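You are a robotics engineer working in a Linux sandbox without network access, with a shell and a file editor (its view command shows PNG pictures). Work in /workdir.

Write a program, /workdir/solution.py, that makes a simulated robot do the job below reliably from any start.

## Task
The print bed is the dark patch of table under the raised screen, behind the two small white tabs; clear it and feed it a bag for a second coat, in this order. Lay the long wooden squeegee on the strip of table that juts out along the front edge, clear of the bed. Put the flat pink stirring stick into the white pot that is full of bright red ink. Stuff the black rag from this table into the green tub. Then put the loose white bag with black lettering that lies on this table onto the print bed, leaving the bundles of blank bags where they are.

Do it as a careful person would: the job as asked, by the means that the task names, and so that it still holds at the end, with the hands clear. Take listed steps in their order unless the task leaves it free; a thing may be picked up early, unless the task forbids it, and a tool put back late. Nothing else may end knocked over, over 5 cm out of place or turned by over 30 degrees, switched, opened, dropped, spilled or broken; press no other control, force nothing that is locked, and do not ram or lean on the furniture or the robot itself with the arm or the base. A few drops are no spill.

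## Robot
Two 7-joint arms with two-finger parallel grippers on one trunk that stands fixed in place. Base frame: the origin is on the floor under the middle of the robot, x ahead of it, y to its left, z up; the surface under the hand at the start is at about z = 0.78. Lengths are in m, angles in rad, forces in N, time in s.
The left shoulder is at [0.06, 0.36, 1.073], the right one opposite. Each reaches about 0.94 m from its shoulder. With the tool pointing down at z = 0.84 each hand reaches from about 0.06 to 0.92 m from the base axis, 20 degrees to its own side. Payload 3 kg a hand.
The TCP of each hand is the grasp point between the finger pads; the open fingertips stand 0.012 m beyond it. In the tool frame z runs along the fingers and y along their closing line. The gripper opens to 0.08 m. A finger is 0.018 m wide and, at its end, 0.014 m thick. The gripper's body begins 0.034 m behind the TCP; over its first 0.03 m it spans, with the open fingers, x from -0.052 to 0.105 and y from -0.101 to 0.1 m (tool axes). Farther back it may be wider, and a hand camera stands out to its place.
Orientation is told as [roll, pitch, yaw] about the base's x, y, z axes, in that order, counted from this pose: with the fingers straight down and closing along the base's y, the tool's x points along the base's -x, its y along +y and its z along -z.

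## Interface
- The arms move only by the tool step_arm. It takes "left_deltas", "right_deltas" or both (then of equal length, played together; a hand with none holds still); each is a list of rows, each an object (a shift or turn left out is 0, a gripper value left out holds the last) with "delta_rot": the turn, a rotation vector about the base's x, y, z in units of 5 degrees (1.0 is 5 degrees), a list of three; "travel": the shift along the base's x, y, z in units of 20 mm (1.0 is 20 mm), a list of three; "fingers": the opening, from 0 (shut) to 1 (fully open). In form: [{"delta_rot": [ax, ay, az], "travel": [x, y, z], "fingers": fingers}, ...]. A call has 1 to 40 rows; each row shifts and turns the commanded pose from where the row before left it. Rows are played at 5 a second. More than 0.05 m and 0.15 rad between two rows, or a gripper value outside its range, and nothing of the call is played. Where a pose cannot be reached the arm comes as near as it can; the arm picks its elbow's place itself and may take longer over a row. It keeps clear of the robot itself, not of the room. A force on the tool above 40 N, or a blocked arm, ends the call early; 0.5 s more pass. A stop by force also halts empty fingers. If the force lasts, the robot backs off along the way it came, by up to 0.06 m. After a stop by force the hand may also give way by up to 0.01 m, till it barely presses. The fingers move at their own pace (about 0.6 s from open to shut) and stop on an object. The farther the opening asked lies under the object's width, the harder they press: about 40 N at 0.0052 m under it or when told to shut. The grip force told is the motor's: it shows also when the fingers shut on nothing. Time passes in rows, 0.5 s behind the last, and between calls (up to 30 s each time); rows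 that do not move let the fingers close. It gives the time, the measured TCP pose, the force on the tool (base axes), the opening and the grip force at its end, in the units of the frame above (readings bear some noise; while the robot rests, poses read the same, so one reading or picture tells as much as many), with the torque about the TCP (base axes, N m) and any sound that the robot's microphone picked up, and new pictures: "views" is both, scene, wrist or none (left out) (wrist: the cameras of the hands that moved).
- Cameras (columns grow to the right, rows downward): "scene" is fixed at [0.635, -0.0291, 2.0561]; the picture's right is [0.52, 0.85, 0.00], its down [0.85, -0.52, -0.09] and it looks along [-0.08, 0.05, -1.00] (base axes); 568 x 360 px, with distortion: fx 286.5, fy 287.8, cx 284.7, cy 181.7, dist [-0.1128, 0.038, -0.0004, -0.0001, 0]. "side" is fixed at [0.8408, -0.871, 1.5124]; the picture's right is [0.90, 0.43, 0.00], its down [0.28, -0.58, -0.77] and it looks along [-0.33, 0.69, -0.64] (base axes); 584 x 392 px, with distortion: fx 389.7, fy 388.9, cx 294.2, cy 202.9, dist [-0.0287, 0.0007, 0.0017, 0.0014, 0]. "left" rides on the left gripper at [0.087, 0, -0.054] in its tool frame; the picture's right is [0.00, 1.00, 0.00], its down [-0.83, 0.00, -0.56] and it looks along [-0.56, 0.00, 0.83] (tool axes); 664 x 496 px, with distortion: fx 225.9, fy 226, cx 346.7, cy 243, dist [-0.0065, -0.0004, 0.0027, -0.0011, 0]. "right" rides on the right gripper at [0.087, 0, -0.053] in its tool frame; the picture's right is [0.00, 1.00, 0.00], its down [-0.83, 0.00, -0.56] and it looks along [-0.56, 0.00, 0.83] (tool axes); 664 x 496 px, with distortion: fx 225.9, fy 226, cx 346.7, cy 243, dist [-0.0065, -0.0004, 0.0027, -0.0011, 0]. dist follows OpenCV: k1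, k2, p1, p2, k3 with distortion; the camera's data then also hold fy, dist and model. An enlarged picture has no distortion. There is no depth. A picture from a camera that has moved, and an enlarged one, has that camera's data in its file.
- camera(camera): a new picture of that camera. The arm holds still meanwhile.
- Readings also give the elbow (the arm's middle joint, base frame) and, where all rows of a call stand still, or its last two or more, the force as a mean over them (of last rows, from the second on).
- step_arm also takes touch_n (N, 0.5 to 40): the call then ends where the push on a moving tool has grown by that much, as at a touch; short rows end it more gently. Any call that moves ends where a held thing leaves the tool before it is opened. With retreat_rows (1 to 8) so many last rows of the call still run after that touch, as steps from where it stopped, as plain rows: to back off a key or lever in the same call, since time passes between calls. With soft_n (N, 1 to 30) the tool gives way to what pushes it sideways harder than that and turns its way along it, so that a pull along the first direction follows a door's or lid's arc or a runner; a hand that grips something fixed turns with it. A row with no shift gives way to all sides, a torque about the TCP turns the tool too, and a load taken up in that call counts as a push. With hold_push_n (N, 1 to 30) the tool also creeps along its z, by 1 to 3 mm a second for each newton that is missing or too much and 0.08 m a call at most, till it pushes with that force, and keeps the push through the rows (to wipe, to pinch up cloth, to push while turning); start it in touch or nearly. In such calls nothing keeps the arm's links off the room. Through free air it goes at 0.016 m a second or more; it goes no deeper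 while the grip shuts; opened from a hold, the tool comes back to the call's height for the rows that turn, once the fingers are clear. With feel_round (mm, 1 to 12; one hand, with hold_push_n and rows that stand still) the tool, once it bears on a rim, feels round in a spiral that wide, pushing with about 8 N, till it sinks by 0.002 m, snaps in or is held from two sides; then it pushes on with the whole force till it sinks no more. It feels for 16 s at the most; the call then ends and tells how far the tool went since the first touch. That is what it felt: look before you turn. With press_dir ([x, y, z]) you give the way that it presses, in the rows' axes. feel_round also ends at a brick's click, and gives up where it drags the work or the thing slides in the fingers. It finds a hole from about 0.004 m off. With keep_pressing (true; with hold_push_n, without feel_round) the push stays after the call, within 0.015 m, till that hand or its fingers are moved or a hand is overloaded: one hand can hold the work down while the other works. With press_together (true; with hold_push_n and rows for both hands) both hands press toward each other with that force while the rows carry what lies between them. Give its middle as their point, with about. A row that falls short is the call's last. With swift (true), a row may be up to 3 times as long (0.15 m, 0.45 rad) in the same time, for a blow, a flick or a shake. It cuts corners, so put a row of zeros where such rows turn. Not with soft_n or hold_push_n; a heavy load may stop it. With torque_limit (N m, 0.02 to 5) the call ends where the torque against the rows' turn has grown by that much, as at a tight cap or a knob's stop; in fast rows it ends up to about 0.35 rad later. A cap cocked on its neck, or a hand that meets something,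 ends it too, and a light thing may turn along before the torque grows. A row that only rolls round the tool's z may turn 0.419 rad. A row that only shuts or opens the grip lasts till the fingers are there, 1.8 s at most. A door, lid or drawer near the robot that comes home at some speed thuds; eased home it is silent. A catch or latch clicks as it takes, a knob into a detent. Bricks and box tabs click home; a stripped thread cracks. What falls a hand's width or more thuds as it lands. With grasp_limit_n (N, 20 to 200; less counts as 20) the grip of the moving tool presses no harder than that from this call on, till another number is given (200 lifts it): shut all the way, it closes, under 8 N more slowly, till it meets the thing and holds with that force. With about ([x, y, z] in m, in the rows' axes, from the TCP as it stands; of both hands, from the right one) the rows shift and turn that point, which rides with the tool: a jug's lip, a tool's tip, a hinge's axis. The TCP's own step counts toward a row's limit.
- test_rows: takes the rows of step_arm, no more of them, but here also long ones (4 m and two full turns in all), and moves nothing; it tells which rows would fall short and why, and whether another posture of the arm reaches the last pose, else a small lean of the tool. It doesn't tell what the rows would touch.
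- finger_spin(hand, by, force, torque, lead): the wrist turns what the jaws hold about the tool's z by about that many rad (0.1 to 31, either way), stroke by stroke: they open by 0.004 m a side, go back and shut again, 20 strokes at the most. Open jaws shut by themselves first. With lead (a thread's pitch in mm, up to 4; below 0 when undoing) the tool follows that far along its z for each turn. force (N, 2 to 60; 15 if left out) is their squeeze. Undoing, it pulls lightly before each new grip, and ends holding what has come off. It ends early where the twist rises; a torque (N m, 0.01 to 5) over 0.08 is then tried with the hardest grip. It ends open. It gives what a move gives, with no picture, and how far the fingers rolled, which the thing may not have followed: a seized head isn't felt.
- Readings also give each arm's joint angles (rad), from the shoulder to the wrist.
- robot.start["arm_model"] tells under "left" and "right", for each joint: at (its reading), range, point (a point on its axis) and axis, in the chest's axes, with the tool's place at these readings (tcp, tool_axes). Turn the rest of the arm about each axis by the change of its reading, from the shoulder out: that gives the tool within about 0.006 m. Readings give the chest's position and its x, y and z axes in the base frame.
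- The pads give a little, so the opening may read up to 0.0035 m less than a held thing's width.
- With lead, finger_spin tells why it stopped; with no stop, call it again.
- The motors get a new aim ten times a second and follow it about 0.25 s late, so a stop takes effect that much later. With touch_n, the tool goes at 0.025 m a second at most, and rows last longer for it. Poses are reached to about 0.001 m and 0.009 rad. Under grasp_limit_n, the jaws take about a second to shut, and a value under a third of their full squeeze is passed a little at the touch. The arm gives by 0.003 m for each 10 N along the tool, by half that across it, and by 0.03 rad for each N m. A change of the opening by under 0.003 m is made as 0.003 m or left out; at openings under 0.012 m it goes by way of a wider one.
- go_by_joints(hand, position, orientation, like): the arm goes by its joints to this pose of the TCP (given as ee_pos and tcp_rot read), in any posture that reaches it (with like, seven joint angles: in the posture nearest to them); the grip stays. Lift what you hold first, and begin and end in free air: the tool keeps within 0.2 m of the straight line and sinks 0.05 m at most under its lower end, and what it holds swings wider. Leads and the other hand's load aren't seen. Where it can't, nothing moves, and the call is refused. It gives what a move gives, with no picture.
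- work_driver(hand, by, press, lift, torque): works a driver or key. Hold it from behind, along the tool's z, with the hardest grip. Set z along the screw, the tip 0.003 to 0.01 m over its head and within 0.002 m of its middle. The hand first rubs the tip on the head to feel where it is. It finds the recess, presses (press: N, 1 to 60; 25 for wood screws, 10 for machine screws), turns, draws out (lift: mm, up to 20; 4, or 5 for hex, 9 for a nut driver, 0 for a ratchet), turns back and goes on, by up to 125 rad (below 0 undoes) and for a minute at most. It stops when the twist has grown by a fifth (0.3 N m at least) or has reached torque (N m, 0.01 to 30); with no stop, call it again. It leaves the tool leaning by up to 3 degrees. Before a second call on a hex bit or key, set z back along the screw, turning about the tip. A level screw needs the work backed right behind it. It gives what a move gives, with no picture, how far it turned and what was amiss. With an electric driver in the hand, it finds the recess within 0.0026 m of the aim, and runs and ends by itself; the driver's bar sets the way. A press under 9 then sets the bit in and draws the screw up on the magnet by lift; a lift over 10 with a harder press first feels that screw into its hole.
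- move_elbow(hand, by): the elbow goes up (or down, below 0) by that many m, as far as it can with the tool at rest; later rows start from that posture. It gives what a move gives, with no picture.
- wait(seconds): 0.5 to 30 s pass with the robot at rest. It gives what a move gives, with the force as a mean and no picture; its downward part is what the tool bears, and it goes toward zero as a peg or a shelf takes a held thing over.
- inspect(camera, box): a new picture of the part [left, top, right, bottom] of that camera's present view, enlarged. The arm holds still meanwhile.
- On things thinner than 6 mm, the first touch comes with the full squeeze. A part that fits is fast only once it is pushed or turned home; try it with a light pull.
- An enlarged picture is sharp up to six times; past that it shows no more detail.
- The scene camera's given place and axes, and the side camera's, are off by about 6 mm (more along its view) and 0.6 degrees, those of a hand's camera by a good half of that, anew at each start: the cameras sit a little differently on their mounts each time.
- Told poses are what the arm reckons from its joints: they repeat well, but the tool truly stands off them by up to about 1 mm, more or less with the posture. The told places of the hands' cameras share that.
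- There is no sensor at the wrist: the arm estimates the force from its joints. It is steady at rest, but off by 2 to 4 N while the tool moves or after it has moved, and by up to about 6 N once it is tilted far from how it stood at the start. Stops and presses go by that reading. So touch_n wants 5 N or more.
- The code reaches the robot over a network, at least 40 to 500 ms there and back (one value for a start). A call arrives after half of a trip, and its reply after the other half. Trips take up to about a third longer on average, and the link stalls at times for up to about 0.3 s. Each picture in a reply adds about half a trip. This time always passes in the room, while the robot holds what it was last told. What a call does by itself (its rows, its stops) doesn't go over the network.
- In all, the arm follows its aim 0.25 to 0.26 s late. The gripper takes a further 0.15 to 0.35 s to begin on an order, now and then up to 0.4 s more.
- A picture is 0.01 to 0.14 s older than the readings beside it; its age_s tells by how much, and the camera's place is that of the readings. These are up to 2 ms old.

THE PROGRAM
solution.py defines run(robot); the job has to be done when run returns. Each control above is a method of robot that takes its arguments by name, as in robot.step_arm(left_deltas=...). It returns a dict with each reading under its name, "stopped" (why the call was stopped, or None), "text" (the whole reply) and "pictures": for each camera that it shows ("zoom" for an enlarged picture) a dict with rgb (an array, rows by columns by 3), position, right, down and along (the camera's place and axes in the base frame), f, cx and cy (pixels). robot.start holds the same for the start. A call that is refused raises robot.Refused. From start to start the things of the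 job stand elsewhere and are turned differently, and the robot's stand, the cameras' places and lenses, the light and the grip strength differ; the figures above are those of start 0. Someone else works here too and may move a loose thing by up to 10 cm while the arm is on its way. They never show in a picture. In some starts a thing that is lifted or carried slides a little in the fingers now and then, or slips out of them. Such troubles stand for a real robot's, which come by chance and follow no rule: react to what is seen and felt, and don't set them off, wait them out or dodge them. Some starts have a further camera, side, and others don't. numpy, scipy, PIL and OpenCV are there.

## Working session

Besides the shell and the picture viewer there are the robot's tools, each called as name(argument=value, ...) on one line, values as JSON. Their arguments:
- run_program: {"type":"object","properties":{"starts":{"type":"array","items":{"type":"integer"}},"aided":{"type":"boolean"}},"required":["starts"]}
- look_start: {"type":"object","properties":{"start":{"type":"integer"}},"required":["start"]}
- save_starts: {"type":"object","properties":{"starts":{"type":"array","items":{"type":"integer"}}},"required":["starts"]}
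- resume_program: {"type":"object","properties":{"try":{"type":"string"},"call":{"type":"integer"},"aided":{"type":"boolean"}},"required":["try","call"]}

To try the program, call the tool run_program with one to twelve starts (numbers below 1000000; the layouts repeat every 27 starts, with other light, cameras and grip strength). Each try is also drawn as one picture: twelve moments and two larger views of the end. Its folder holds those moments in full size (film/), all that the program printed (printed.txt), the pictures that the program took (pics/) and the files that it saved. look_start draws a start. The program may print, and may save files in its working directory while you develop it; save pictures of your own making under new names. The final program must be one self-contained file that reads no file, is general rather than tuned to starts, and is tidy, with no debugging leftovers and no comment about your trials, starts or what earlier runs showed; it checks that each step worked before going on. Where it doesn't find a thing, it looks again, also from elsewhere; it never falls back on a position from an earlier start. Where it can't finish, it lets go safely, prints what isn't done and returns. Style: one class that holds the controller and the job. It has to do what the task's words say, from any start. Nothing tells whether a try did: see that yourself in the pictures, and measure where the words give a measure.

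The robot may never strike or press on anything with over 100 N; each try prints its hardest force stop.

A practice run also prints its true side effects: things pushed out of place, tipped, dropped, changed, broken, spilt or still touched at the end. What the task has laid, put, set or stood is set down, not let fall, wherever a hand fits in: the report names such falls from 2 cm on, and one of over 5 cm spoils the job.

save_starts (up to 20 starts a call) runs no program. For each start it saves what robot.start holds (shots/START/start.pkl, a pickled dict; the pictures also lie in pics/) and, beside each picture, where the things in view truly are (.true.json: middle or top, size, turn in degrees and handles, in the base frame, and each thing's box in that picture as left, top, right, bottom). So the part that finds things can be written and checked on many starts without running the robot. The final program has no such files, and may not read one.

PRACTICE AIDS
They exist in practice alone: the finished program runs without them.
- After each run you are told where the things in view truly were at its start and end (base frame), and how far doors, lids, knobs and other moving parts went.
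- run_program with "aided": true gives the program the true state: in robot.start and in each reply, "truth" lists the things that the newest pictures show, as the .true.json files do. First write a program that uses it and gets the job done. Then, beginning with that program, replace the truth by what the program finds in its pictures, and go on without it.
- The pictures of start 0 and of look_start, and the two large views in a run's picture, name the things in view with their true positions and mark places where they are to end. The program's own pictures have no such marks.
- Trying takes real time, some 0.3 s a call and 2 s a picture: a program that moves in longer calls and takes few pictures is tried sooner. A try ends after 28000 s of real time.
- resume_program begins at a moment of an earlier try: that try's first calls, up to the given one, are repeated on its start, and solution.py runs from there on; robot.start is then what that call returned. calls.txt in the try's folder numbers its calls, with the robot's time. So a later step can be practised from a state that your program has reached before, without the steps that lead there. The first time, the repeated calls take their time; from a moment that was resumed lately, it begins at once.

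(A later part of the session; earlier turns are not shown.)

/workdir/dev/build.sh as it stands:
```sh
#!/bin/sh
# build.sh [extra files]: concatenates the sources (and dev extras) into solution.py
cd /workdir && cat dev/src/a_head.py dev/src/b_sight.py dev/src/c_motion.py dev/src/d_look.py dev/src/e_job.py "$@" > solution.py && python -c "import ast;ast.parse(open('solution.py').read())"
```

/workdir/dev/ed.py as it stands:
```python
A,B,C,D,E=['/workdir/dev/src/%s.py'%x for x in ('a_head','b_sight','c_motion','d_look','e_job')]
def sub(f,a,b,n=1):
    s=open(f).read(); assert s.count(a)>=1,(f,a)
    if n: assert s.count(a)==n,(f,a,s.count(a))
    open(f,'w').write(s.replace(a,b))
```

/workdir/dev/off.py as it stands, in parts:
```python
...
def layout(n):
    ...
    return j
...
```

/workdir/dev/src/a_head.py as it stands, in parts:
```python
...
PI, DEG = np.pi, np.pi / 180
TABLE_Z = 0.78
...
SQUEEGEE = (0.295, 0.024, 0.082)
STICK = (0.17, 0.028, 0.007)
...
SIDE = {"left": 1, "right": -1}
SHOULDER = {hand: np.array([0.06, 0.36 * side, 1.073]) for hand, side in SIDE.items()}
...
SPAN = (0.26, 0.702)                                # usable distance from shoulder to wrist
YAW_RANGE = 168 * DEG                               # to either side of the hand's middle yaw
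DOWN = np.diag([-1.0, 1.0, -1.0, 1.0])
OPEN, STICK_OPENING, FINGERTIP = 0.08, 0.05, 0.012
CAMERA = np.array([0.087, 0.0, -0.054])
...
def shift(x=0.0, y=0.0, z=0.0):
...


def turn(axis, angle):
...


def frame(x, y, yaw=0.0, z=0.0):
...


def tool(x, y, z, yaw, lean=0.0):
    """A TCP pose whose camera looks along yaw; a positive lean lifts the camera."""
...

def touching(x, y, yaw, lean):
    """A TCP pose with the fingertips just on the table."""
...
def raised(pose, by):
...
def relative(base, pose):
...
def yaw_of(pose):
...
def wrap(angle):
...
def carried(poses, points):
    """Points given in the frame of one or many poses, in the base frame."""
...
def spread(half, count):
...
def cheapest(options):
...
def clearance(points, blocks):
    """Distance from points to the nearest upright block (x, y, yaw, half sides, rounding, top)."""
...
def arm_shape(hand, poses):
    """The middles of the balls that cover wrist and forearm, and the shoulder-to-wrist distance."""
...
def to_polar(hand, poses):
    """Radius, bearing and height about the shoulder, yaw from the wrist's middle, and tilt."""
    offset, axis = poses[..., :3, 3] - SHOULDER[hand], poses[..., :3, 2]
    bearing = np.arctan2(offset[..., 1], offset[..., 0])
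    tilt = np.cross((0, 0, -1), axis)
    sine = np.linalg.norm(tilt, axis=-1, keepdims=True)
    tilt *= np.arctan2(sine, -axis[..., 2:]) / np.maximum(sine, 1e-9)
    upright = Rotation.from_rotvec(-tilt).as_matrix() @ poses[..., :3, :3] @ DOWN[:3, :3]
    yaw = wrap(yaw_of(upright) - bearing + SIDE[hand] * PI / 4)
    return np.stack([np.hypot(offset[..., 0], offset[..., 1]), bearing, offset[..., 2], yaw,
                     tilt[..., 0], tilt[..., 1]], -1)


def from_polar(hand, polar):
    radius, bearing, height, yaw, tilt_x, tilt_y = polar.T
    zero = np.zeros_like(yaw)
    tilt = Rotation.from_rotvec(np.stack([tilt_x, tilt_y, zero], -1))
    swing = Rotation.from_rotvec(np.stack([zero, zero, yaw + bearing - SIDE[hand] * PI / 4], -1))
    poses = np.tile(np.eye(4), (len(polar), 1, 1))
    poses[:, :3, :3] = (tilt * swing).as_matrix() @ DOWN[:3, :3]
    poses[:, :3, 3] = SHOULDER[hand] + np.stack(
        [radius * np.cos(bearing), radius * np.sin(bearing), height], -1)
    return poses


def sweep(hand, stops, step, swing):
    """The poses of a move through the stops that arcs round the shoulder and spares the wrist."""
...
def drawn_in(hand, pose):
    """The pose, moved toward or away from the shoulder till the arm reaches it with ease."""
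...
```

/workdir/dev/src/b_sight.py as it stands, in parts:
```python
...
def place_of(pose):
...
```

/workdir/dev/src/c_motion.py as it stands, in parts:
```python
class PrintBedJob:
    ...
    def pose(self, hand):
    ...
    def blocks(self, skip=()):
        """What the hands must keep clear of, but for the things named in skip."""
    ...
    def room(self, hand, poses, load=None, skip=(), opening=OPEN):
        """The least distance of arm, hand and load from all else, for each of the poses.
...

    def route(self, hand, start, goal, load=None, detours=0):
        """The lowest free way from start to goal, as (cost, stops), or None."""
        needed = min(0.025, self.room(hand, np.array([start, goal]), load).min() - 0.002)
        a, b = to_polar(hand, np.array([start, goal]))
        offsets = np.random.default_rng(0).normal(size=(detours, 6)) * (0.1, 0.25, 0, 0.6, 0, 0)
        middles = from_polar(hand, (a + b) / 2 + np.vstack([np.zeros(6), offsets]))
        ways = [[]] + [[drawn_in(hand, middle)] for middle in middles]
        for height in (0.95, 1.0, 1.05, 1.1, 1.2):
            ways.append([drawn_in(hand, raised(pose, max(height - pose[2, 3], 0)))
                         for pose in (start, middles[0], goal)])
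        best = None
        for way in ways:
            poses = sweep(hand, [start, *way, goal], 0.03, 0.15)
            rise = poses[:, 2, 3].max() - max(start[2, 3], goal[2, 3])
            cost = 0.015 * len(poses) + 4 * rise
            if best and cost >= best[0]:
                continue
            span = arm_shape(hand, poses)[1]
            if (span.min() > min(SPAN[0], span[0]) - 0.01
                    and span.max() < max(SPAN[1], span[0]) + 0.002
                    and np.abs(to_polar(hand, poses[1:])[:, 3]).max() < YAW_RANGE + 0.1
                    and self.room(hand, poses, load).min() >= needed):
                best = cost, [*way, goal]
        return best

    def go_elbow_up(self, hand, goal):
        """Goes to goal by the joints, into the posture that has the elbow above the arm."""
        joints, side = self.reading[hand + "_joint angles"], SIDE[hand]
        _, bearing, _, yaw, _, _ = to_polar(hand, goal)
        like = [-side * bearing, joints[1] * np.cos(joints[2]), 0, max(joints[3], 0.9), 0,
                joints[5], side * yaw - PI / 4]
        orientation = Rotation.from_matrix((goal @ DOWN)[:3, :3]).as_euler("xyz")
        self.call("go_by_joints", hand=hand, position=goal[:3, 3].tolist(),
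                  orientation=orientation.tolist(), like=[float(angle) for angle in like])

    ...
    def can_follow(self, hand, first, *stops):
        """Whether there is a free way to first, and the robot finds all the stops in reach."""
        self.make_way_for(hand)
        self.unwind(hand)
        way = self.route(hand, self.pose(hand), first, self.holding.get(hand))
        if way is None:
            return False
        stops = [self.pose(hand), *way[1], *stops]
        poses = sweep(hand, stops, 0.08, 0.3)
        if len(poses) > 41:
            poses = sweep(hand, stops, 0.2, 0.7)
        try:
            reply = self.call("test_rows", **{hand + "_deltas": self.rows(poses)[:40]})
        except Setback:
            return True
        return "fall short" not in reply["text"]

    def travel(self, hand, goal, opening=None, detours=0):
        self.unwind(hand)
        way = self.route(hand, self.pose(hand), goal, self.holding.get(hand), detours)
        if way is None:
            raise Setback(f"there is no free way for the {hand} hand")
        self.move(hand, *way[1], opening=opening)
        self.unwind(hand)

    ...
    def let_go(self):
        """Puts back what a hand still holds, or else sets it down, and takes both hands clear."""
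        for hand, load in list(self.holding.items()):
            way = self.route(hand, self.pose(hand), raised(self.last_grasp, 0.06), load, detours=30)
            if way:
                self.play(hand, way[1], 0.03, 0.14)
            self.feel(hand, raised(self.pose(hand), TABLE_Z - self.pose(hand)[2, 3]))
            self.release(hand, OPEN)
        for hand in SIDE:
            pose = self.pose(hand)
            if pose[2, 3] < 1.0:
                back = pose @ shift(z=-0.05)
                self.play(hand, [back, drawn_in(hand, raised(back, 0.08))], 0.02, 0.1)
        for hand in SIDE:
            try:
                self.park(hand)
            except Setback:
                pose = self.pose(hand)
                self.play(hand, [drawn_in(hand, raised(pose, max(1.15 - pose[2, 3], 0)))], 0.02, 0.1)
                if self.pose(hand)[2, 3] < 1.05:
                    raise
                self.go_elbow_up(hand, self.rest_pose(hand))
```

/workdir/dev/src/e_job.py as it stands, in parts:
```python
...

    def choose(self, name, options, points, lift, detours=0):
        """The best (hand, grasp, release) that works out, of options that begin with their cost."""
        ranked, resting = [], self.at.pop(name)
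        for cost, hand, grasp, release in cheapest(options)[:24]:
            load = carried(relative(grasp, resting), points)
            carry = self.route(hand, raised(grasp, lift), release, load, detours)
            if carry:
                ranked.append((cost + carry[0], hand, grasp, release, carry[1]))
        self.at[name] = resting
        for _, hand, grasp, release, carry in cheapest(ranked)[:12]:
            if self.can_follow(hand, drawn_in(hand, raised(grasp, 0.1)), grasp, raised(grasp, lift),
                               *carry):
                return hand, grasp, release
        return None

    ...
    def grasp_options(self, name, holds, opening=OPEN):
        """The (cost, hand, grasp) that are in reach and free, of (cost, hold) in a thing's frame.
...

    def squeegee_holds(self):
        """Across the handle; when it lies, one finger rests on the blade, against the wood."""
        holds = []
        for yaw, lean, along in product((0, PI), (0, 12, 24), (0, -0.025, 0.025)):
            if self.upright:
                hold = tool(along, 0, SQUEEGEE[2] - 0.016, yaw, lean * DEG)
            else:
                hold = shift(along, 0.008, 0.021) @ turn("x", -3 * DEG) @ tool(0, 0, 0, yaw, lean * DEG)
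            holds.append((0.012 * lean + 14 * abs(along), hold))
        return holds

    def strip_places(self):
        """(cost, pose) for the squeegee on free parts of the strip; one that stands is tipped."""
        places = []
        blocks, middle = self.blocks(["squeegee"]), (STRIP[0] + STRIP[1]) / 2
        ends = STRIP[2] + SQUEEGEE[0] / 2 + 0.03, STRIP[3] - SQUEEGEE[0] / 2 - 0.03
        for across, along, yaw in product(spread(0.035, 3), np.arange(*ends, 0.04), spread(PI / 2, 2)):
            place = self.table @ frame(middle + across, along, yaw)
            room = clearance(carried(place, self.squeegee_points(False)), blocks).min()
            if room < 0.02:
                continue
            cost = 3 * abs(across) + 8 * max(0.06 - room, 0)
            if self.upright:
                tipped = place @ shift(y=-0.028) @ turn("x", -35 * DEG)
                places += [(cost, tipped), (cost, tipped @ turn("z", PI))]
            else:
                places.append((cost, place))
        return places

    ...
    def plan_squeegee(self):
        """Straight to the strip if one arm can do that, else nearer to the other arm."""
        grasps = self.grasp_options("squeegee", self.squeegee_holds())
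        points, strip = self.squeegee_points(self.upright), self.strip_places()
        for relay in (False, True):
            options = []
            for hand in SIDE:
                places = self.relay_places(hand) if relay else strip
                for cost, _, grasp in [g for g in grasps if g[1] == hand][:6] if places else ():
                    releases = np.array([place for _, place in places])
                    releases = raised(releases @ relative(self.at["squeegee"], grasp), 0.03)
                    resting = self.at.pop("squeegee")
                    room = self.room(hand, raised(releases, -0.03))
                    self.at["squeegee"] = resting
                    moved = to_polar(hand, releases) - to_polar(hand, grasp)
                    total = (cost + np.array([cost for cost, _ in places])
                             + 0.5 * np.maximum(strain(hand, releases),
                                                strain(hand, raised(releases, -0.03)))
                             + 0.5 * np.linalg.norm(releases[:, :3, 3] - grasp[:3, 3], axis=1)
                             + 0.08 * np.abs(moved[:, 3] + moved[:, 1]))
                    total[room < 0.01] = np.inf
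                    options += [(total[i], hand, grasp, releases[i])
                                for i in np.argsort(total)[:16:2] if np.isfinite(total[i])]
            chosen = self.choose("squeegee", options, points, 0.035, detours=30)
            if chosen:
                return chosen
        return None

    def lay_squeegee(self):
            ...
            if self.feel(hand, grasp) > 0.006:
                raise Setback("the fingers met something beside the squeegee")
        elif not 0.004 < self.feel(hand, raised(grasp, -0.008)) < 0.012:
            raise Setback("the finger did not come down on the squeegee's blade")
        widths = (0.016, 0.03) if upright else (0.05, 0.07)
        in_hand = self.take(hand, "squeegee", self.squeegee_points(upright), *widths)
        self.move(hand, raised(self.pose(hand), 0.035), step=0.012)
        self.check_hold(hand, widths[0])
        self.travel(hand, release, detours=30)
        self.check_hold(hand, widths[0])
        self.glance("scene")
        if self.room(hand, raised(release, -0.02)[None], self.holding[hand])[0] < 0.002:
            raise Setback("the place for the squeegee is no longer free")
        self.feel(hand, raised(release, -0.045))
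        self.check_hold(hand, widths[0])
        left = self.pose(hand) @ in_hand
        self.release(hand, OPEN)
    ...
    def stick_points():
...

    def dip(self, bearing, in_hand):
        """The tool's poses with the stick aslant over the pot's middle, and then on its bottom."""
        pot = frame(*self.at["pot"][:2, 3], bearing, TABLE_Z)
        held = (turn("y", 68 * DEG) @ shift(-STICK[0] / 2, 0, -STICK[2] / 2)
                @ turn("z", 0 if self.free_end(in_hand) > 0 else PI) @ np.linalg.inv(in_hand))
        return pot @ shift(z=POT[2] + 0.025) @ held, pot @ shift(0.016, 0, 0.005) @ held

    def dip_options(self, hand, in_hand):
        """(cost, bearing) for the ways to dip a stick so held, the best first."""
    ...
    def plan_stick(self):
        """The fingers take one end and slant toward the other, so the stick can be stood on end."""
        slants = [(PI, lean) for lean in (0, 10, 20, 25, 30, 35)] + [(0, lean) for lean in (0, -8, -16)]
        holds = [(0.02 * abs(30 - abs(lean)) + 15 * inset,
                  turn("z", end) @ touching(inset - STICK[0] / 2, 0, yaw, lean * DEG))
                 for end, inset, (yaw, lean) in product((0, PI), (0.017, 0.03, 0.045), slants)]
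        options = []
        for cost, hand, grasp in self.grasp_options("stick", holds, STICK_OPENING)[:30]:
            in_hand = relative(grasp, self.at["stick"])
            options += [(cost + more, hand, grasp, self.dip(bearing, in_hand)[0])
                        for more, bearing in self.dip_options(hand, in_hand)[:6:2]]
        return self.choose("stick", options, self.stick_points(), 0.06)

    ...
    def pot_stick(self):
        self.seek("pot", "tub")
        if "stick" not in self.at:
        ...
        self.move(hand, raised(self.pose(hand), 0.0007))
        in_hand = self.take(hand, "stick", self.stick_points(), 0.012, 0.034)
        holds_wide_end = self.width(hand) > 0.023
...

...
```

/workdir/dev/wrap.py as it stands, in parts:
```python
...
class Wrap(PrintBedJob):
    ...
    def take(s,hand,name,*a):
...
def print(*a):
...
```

```bash
cd /workdir/dev
PYTHONPATH=. python - <<'E'
from ed import *
sub(A,'''    """Radius, bearing and height about the shoulder, yaw from the wrist's middle, and tilt."""''','''    """Radius, bearing and height about the shoulder, yaw from the wrist's middle, pitch and roll."""''')
sub(A,'''    yaw = wrap(yaw_of(upright) - bearing + SIDE[hand] * PI / 4)
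''','''    yaw = wrap(yaw_of(upright) - bearing + SIDE[hand] * PI / 4)
    tilt = (tilt[..., None, :] @ upright)[..., 0, :]
''')
sub(A,"(tilt * swing).as_matrix()","(swing * tilt).as_matrix()")
sub(A,"yaw from the wrist's middle, pitch and roll.","yaw from the wrist's middle, and tilt.")
s=open(C).read()
a=s.index("    def route("); b=s.index("    def go_elbow_up")
s=s[:a]+'''    def route(self, hand, start, goal, load=None):
        """The lowest free way from start to goal, as (cost, stops), or None.

        A load takes a detour rather than pass over things that it could knock down.
        """
        needed = min(0.025, self.room(hand, np.array([start, goal]), load).min() - 0.002)
        a, b = to_polar(hand, np.array([start, goal]))
        noise = np.random.default_rng(0).normal(size=(0 if load is None else 30, 6))
        offsets = np.vstack([np.zeros(6), noise * (0.1, 0.25, 0, 0.6, 0, 0)])
        middles = from_polar(hand, (a + b) / 2 + offsets)
        ways = [(0, [])] + [(0, [middle]) for middle in middles]
        ways += [(height, [start, middle, goal])
                 for height, middle in product((0.9, 0.95, 1.0, 1.05, 1.1, 1.2), middles[:10])]
        best, shortest = None, 0.015 * len(sweep(hand, [start, goal], 0.03, 0.15))
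        for height, way in ways:
            cost = 4 * max(height - max(start[2, 3], goal[2, 3]), 0)
            if best and cost + shortest > best[0] - 0.05:
                break
            way = [drawn_in(hand, raised(pose, max(height - pose[2, 3], 0))) for pose in way]
            poses = sweep(hand, [start, *way, goal], 0.03, 0.15)
            cost += 0.015 * len(poses)
            if load is not None:
                fallen = carried(poses, load) * (1, 1, 0) + (0, 0, TABLE_Z + 0.085)
                cost += 0.03 * (clearance(fallen, self.blocks()).min(1) < 0.01).sum()
            if best and cost >= best[0]:
                continue
            span = arm_shape(hand, poses)[1]
            if (span.min() > min(SPAN[0], span[0]) - 0.01
                    and span.max() < max(SPAN[1], span[0]) + 0.002
                    and np.abs(to_polar(hand, poses[1:])[:, 3]).max() < YAW_RANGE + 0.1
                    and self.room(hand, poses, load).min() >= needed):
                best = cost, [*way, goal]
        return best

'''+s[b:]
open(C,'w').write(s)
sub(C,"def travel(self, hand, goal, opening=None, detours=0):","def travel(self, hand, goal, opening=None):")
sub(C,"self.holding.get(hand), detours)","self.holding.get(hand))")
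sub(C,"load, detours=30)","load)")
sub(E,"def choose(self, name, options, points, lift, detours=0):","def choose(self, name, options, points, lift):")
sub(E,"release, load, detours)","release, load)")
sub(E,"0.035, detours=30)","0.035)")
sub(E,"self.travel(hand, release, detours=30)","self.travel(hand, release)")
s=open(E).read()
a=s.index("    def squeegee_holds"); b=s.index("    def strip_places")
s=s[:a]+'''    def squeegee_holds(self):
        """Across the handle; when it lies, one finger rests on the blade, against the wood.

        That hold is shallow, so it has to be at the middle for the squeegee to stay level.
        """
        holds = []
        for yaw, lean, along in product((0, PI), (0, 12, 24, 32), (0, -0.02, 0.02, -0.04, 0.04)):
            hold = tool(0, 0, 0, yaw, lean * DEG)
            if self.upright:
                hold = shift(along, 0, SQUEEGEE[2] - 0.016) @ hold
            else:
                hold = shift(along / 2, 0.008, 0.021) @ turn("x", -3 * DEG) @ hold
            holds.append((0.012 * lean + (16 if self.upright else 50) * abs(along), hold))
        return holds

'''+s[b:]
open(E,'w').write(s)
E
grep -n "detours" src/*.py; python - <<'E'
from off import *
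P=np.array([tool(.6,.1,.9,1.0,.4),tool(.5,-.3,.95,-2.0,-.2)@turn('x',.1)])
for h in SIDE: print(np.round(to_polar(h,P),3), np.abs(from_polar(h,to_polar(h,P))-P).max(), np.round(to_polar(h,P[0]),3))
E
(timeout 550 python p3.py "range(14)" 0 > /tmp/a.txt &) ; timeout 550 python p3.py "range(14,27)" 0 > /tmp/b.txt; sleep 20; cat /tmp/a.txt /tmp/b.txt
```

```text
[[ 0.599 -0.449 -0.173  2.234 -0.     0.4  ]
 [ 0.793 -0.983 -0.123 -0.242 -0.099 -0.2  ]] 4.440892098500626e-16 [ 0.599 -0.449 -0.173  2.234 -0.     0.4  ]
[[ 0.709  0.706 -0.173 -0.491 -0.     0.4  ]
 [ 0.444  0.136 -0.123 -2.931 -0.099 -0.2  ]] 3.3306690738754696e-16 [ 0.709  0.706 -0.173 -0.491 -0.     0.4  ]
0 None 14s sq r r0.59>0.28 [-0.46 -0.41] | st r r0.75>0.35 x-0.068 lean30 room0.006 | rag r r0.65>0.39 off0.000 lean0 z0.863
1 None 14s sq r r0.57>0.39 [-0.46 -0.53] | st l r0.81>0.54 x0.068 lean30 room0.033 | rag r r0.65>0.40 off0.000 lean0 z0.863
2 None 11s sq l r0.63>0.61 [-0.42 -0.09] | st r r0.77>0.47 x0.068 lean30 room0.033 | rag r r0.65>0.24 off0.000 lean0 z0.892
3 None 13s sq r r0.59>0.49 [-0.41 -0.69] | st r r0.69>0.30 x-0.068 lean30 room0.007 | rag r r0.65>0.35 off0.000 lean0 z0.870
4 None 7s sq l r0.65>0.64 [-0.42 -0.05] | st r r0.84>0.44 x-0.068 lean30 room0.033 | rag r r0.70>0.43 off0.000 lean0 z0.863
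5 None 7s sq r r0.62>0.37 [-0.42 -0.05] | st r r0.80>0.55 x0.068 lean30 room0.033 | rag r r0.70>0.37 off0.000 lean0 z0.866
6 None 13s sq r r0.63>0.34 [-0.42 -0.37] | st r r0.78>0.38 x0.068 lean30 room0.019 | rag r r0.65>0.29 off0.000 lean0 z0.875
7 None 14s sq l r0.85>0.57 [-0.2   0.15] | sq r r0.64>0.30 [-0.46 -0.45] | st r r0.78>0.30 x0.068 lean30 room0.033 | rag r r0.65>0.28 off0.000 lean0 z0.882
8 None 11s sq r r0.68>0.33 [-0.42 -0.17] | st l r0.79>0.48 x0.068 lean16 room0.019 | rag r r0.70>0.37 off0.020 lean0 z0.866
9 None 16s sq r r0.58>0.33 [-0.46 -0.49] | st r r0.79>0.46 x-0.068 lean30 room0.014 | rag r r0.65>0.25 off0.000 lean0 z0.882
10 None 8s sq l r0.62>0.74 [-0.41 -0.33] | st l r0.75>0.22 x0.068 lean30 room0.033 | rag l r0.79>0.47 off0.000 lean15 z0.863
11 None 15s sq l r0.69>0.63 [-0.45 -0.13] | st l r0.82>0.49 x0.068 lean30 room0.033 | rag r r0.65>0.39 off0.000 lean0 z0.863
12 None 10s sq r r0.56>0.34 [-0.42 -0.37] | st r r0.77>0.33 x0.068 lean30 room0.033 | rag r r0.65>0.21 off0.000 lean0 z0.892
14 None 15s sq r r0.72>0.46 [-0.41 -0.61] | st l r0.81>0.43 x-0.068 lean30 room0.033 | rag r r0.70>0.31 off0.000 lean0 z0.875
15 None 10s sq r r0.80>0.47 [-0.41  0.03] | st l r0.84>0.44 x-0.068 lean35 room0.027 | rag r r0.67>0.32 off0.000 lean0 z0.875
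16 None 9s sq r r0.71>0.34 [-0.42 -0.13] | st l r0.79>0.45 x-0.068 lean16 room0.019 | rag r r0.70>0.44 off0.000 lean0 z0.863
17 None 8s sq l r0.68>0.65 [-0.46 -0.05] | st r r0.84>0.42 x0.068 lean30 room0.033 | rag r r0.65>0.40 off0.000 lean0 z0.863
18 None 12s sq r r0.59>0.47 [-0.41 -0.61] | st r r0.75>0.30 x-0.068 lean30 room0.033 | rag r r0.65>0.36 off0.000 lean0 z0.866
19 None 11s sq r r0.68>0.34 [-0.42 -0.13] | st r r0.75>0.49 x-0.068 lean30 room0.033 | rag r r0.70>0.41 off0.000 lean0 z0.863
20 None 15s sq r r0.58>0.39 [-0.46 -0.57] | st r r0.80>0.43 x-0.068 lean30 room0.033 | rag r r0.65>0.25 off0.000 lean0 z0.882
21 None 14s sq r r0.63>0.46 [-0.41 -0.65] | st r r0.79>0.34 x-0.068 lean30 room0.033 | rag r r0.65>0.23 off0.000 lean0 z0.892
22 None 11s sq r r0.75>0.27 [-0.42 -0.37] | st l r0.81>0.25 x0.068 lean16 room0.019 | rag r r0.67>0.46 off0.000 lean0 z0.863
23 None 13s sq r r0.71>0.51 [-0.41 -0.57] | st r r0.70>0.34 x-0.068 lean30 room0.033 | rag r r0.70>0.32 off0.000 lean0 z0.875
24 None 5s sq r r0.49>0.32 [-0.42 -0.01] | STICK NONE | rag r r0.65>0.33 off0.000 lean0 z0.870
25 None 12s sq l r0.57>0.80 [-0.38 -0.49] | st l r0.80>0.26 x-0.068 lean30 room0.033 | rag r r0.71>0.42 off0.000 lean0 z0.863
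26 None 10s sq r r0.64>0.35 [-0.46 -0.13] | st r r0.81>0.50 x-0.068 lean30 room0.033 | rag r r0.75>0.45 off0.000 lean0 z0.863
```

```bash
cd /workdir/dev; tail -1 /tmp/a.txt; cat > /tmp/d24.py <<'E'
import sys; sys.path.insert(0,'/workdir/dev')
from off import *
j=layout(24)
for k,v in j.at.items(): print(k,np.round(place_of(v),3),np.round(place_of(relative(j.table,v)),3))
slants = [(PI, lean) for lean in (0, 10, 20, 25, 30, 35,40)] + [(0, lean) for lean in (0, -8, -16)]
j.at['squeegee']=j.table@frame(-.42,-.01,PI/2); j.upright=False
for end,inset in product((0,PI),(0.017,.03,.045)):
  for yaw,lean in slants:
    g=j.at['stick']@turn("z", end) @ touching(inset - STICK[0] / 2, 0, yaw, lean * DEG)
    for h in SIDE:
        sp=arm_shape(h,g)[1]
        if sp<.73: print(round(end),inset,round(yaw),lean,h,'span %.3f yaw %.2f room %.3f'%(sp,to_polar(h,g)[3],j.room(h,g[None],skip=['stick','rag'],opening=.05)[0]),len(j.dip_options(h,relative(g,j.at['stick']))))
E
python /tmp/d24.py
```

```text
13 None 16s sq l r0.83>0.69 [-0.45 -0.13] | st r r0.78>0.37 x0.055 lean30 room0.012 | rag r r0.70>0.43 off0.000 lean0 z0.863
squeegee [ 0.532 -0.229 -0.052] [-0.21  -0.036 -0.052]
stick [ 0.933 -0.186  0.82 ] [0.191 0.007 0.82 ]
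rag [ 0.709 -0.382  0.   ] [-0.033 -0.189  0.   ]
pot [0.379 0.05  0.   ] [-0.363  0.243  0.   ]
tub [ 0.377 -0.467  0.   ] [-0.365 -0.274  0.   ]
bag [0.712 0.365 0.874] [-0.03   0.558  0.874]
0 0.017 3 10 right span 0.726 yaw 3.03 room 0.039 22
0 0.017 3 20 right span 0.705 yaw 3.03 room 0.036 22
0 0.017 3 25 right span 0.696 yaw 3.03 room 0.035 22
0 0.017 3 30 right span 0.688 yaw 3.03 room 0.033 22
0 0.017 3 35 right span 0.681 yaw 3.03 room 0.027 22
0 0.017 3 40 right span 0.676 yaw 3.03 room 0.021 22
0 0.017 0 -16 right span 0.713 yaw -0.11 room 0.019 22
0 0.03 3 20 right span 0.714 yaw 3.02 room 0.033 22
0 0.03 3 25 right span 0.705 yaw 3.02 room 0.031 22
0 0.03 3 30 right span 0.697 yaw 3.02 room 0.028 22
0 0.03 3 35 right span 0.691 yaw 3.02 room 0.025 22
0 0.03 3 40 right span 0.685 yaw 3.02 room 0.021 22
0 0.03 0 -16 right span 0.722 yaw -0.12 room 0.019 22
0 0.045 3 20 right span 0.726 yaw 3.01 room 0.032 22
0 0.045 3 25 right span 0.716 yaw 3.01 room 0.030 22
0 0.045 3 30 right span 0.708 yaw 3.01 room 0.027 22
0 0.045 3 35 right span 0.702 yaw 3.01 room 0.024 22
0 0.045 3 40 right span 0.696 yaw 3.01 room 0.021 22
```

```bash
cd /workdir/dev; PYTHONPATH=. python - <<'E'
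from ed import *
sub(A,"0.08, 0.05, 0.012","0.08, 0.056, 0.012")
sub(E,'''    def dip(self, bearing, in_hand):''','''    def squared_stick(self, grasp):
        """The stick's frame once the shutting fingers have turned it square to them."""
        skew = wrap(2 * (yaw_of(grasp) - yaw_of(self.at["stick"]))) / 2
        pivot = shift(*grasp[:3, 3])
        return pivot @ turn("z", skew) @ relative(pivot, self.at["stick"])

    def dip(self, bearing, in_hand):''')
sub(E,'''        holds = [(0.02 * abs(30 - abs(lean)) + 15 * inset,
                  turn("z", end) @ touching(inset - STICK[0] / 2, 0, yaw, lean * DEG))
                 for end, inset, (yaw, lean) in product((0, PI), (0.017, 0.03, 0.045), slants)]
        options = []
        for cost, hand, grasp in self.grasp_options("stick", holds, STICK_OPENING)[:30]:
            in_hand = relative(grasp, self.at["stick"])
''','''        holds = [(0.02 * abs(30 - abs(lean)) + 15 * inset + 0.035 * abs(skew),
                  turn("z", end) @ touching(inset - STICK[0] / 2, 0, yaw + skew * DEG, lean * DEG))
                 for end, inset, skew, (yaw, lean)
                 in product((0, PI), (0.017, 0.03, 0.045), spread(30, 5), slants)]
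        options = []
        for cost, hand, grasp in self.grasp_options("stick", holds, STICK_OPENING)[:30]:
            in_hand = relative(grasp, self.squared_stick(grasp))
''')
sub(E,'''        in_hand = self.take(hand, "stick",''','''        self.at["stick"] = self.squared_stick(self.pose(hand))
        in_hand = self.take(hand, "stick",''')
E
cat > p6.py <<'E'
"""p6.py layouts n : stick pushed in n directions by 10 cm"""
from off import *
for n in eval(sys.argv[1]):
    out=[]
    for a in [None]+list(np.arange(-90,91,45)):
        j=layout(n); j.at.pop('squeegee')
        if a is not None:
            for d in (.1,.08,.06,.04,.02,0):
                p=j.table@shift(d*np.cos(a*DEG),d*np.sin(a*DEG))@relative(j.table,j.at['stick'])
                if clearance(carried(p,j.stick_points()),j.blocks(['stick'])[2:]).min()>0.003: break
            j.at['stick']=p
        j.choose=lambda name,options,points,lift:(cheapest(options)[0][1:] if options else None)
        c=j.plan_stick()
        if c is None: out.append('NONE(r%.2f)'%min(np.linalg.norm((j.at['stick'][:3,3]-SHOULDER[h])[:2]) for h in SIDE))
        else:
            h,g,r=c; out.append('%s l%.0f s%.0f'%(h[0],np.arccos(-g[2,2])/DEG,wrap(2*(yaw_of(g)-yaw_of(j.at['stick'])))/2/DEG))
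    print(n,' | '.join(out),flush=True)
E
(timeout 550 python p6.py "range(14)" > /tmp/a.txt &) ; timeout 550 python p6.py "range(14,27)" > /tmp/b.txt; sleep 8; cat /tmp/a.txt /tmp/b.txt
```

```text
0 r l30 s-0 | r l30 s-0 | r l30 s-0 | r l30 s-0 | r l30 s-0 | r l30 s-0
1 l l30 s-0 | r l30 s-0 | NONE(r0.92) | l l35 s-0 | l l30 s-0 | l l8 s0
2 r l30 s0 | r l30 s0 | l l30 s0 | l l30 s0 | l l16 s-0 | l l16 s-0
3 r l30 s-0 | r l30 s-0 | r l30 s-0 | r l30 s-0 | r l30 s-0 | r l30 s-0
4 r l30 s0 | r l30 s0 | NONE(r0.95) | NONE(r0.96) | NONE(r0.93) | l l30 s0
5 r l30 s0 | r l30 s0 | r l35 s0 | NONE(r0.96) | NONE(r0.96) | r l30 s0
6 r l30 s0 | r l30 s0 | r l30 s0 | r l30 s0 | r l30 s0 | r l30 s0
7 r l30 s-0 | r l30 s-0 | r l30 s-0 | r l30 s-0 | r l35 s15 | r l30 s-0
8 r l30 s0 | r l30 s0 | r l30 s-30 | NONE(r0.85) | l l30 s30 | r l30 s0
9 r l30 s0 | r l30 s0 | r l30 s0 | r l30 s0 | r l35 s-0 | r l30 s0
10 l l30 s0 | l l30 s0 | l l30 s0 | l l30 s0 | l l30 s0 | l l30 s0
11 l l30 s-0 | l l35 s-0 | NONE(r0.94) | l l35 s-0 | l l35 s-0 | l l16 s-0
12 r l30 s-0 | r l30 s-0 | r l30 s-0 | r l30 s-0 | r l30 s-0 | r l30 s-0
13 r l30 s0 | r l30 s0 | r l30 s0 | r l35 s0 | r l30 s0 | r l30 s0
14 l l30 s0 | r l30 s0 | NONE(r0.94) | NONE(r0.95) | l l35 s-15 | l l30 s0
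15 l l35 s0 | NONE(r0.92) | l l35 s0 | l l35 s0 | l l35 s0 | l l30 s0
16 l l30 s0 | r l30 s0 | r l35 s30 | NONE(r0.92) | l l30 s0 | l l16 s0
17 r l30 s0 | r l30 s0 | r l30 s0 | r l30 s0 | r l30 s0 | r l30 s0
18 r l30 s0 | r l30 s0 | r l30 s0 | r l30 s0 | r l30 s0 | l l30 s0
19 r l30 s0 | r l30 s0 | r l30 s0 | l l35 s15 | l l16 s0 | l l16 s0
20 l l30 s0 | r l30 s0 | r l30 s0 | NONE(r0.93) | l l35 s0 | l l30 s0
21 r l30 s0 | r l30 s0 | r l30 s0 | r l35 s0 | l l35 s0 | r l30 s0
22 l l16 s0 | l l30 s15 | NONE(r0.93) | l l35 s15 | l l35 s30 | l l30 s-15
23 r l30 s0 | r l30 s0 | r l30 s0 | r l30 s0 | r l30 s0 | r l30 s0
24 r l30 s-15 | r l30 s-15 | r l30 s-15 | r l30 s-15 | r l30 s-15 | r l35 s-0
25 l l30 s0 | l l30 s0 | l l30 s0 | l l30 s0 | l l30 s0 | l l30 s0
26 r l30 s-0 | r l30 s-0 | r l35 s15 | NONE(r0.95) | NONE(r0.94) | l l35 s-0
```

```bash
cd /workdir/dev; PYTHONPATH=. python - <<'E'
from ed import *
sub(E,"for lean in (0, 10, 20, 25, 30, 35)] + [(0, lean) for lean in (0, -8, -16)]","for lean in (0, 10, 20, 30, 36, 42)] + [(0, lean) for lean in (0, -8, -16)]")
E
cd ..; dev/build.sh dev/wrap.py
```

```text
(no output)
```

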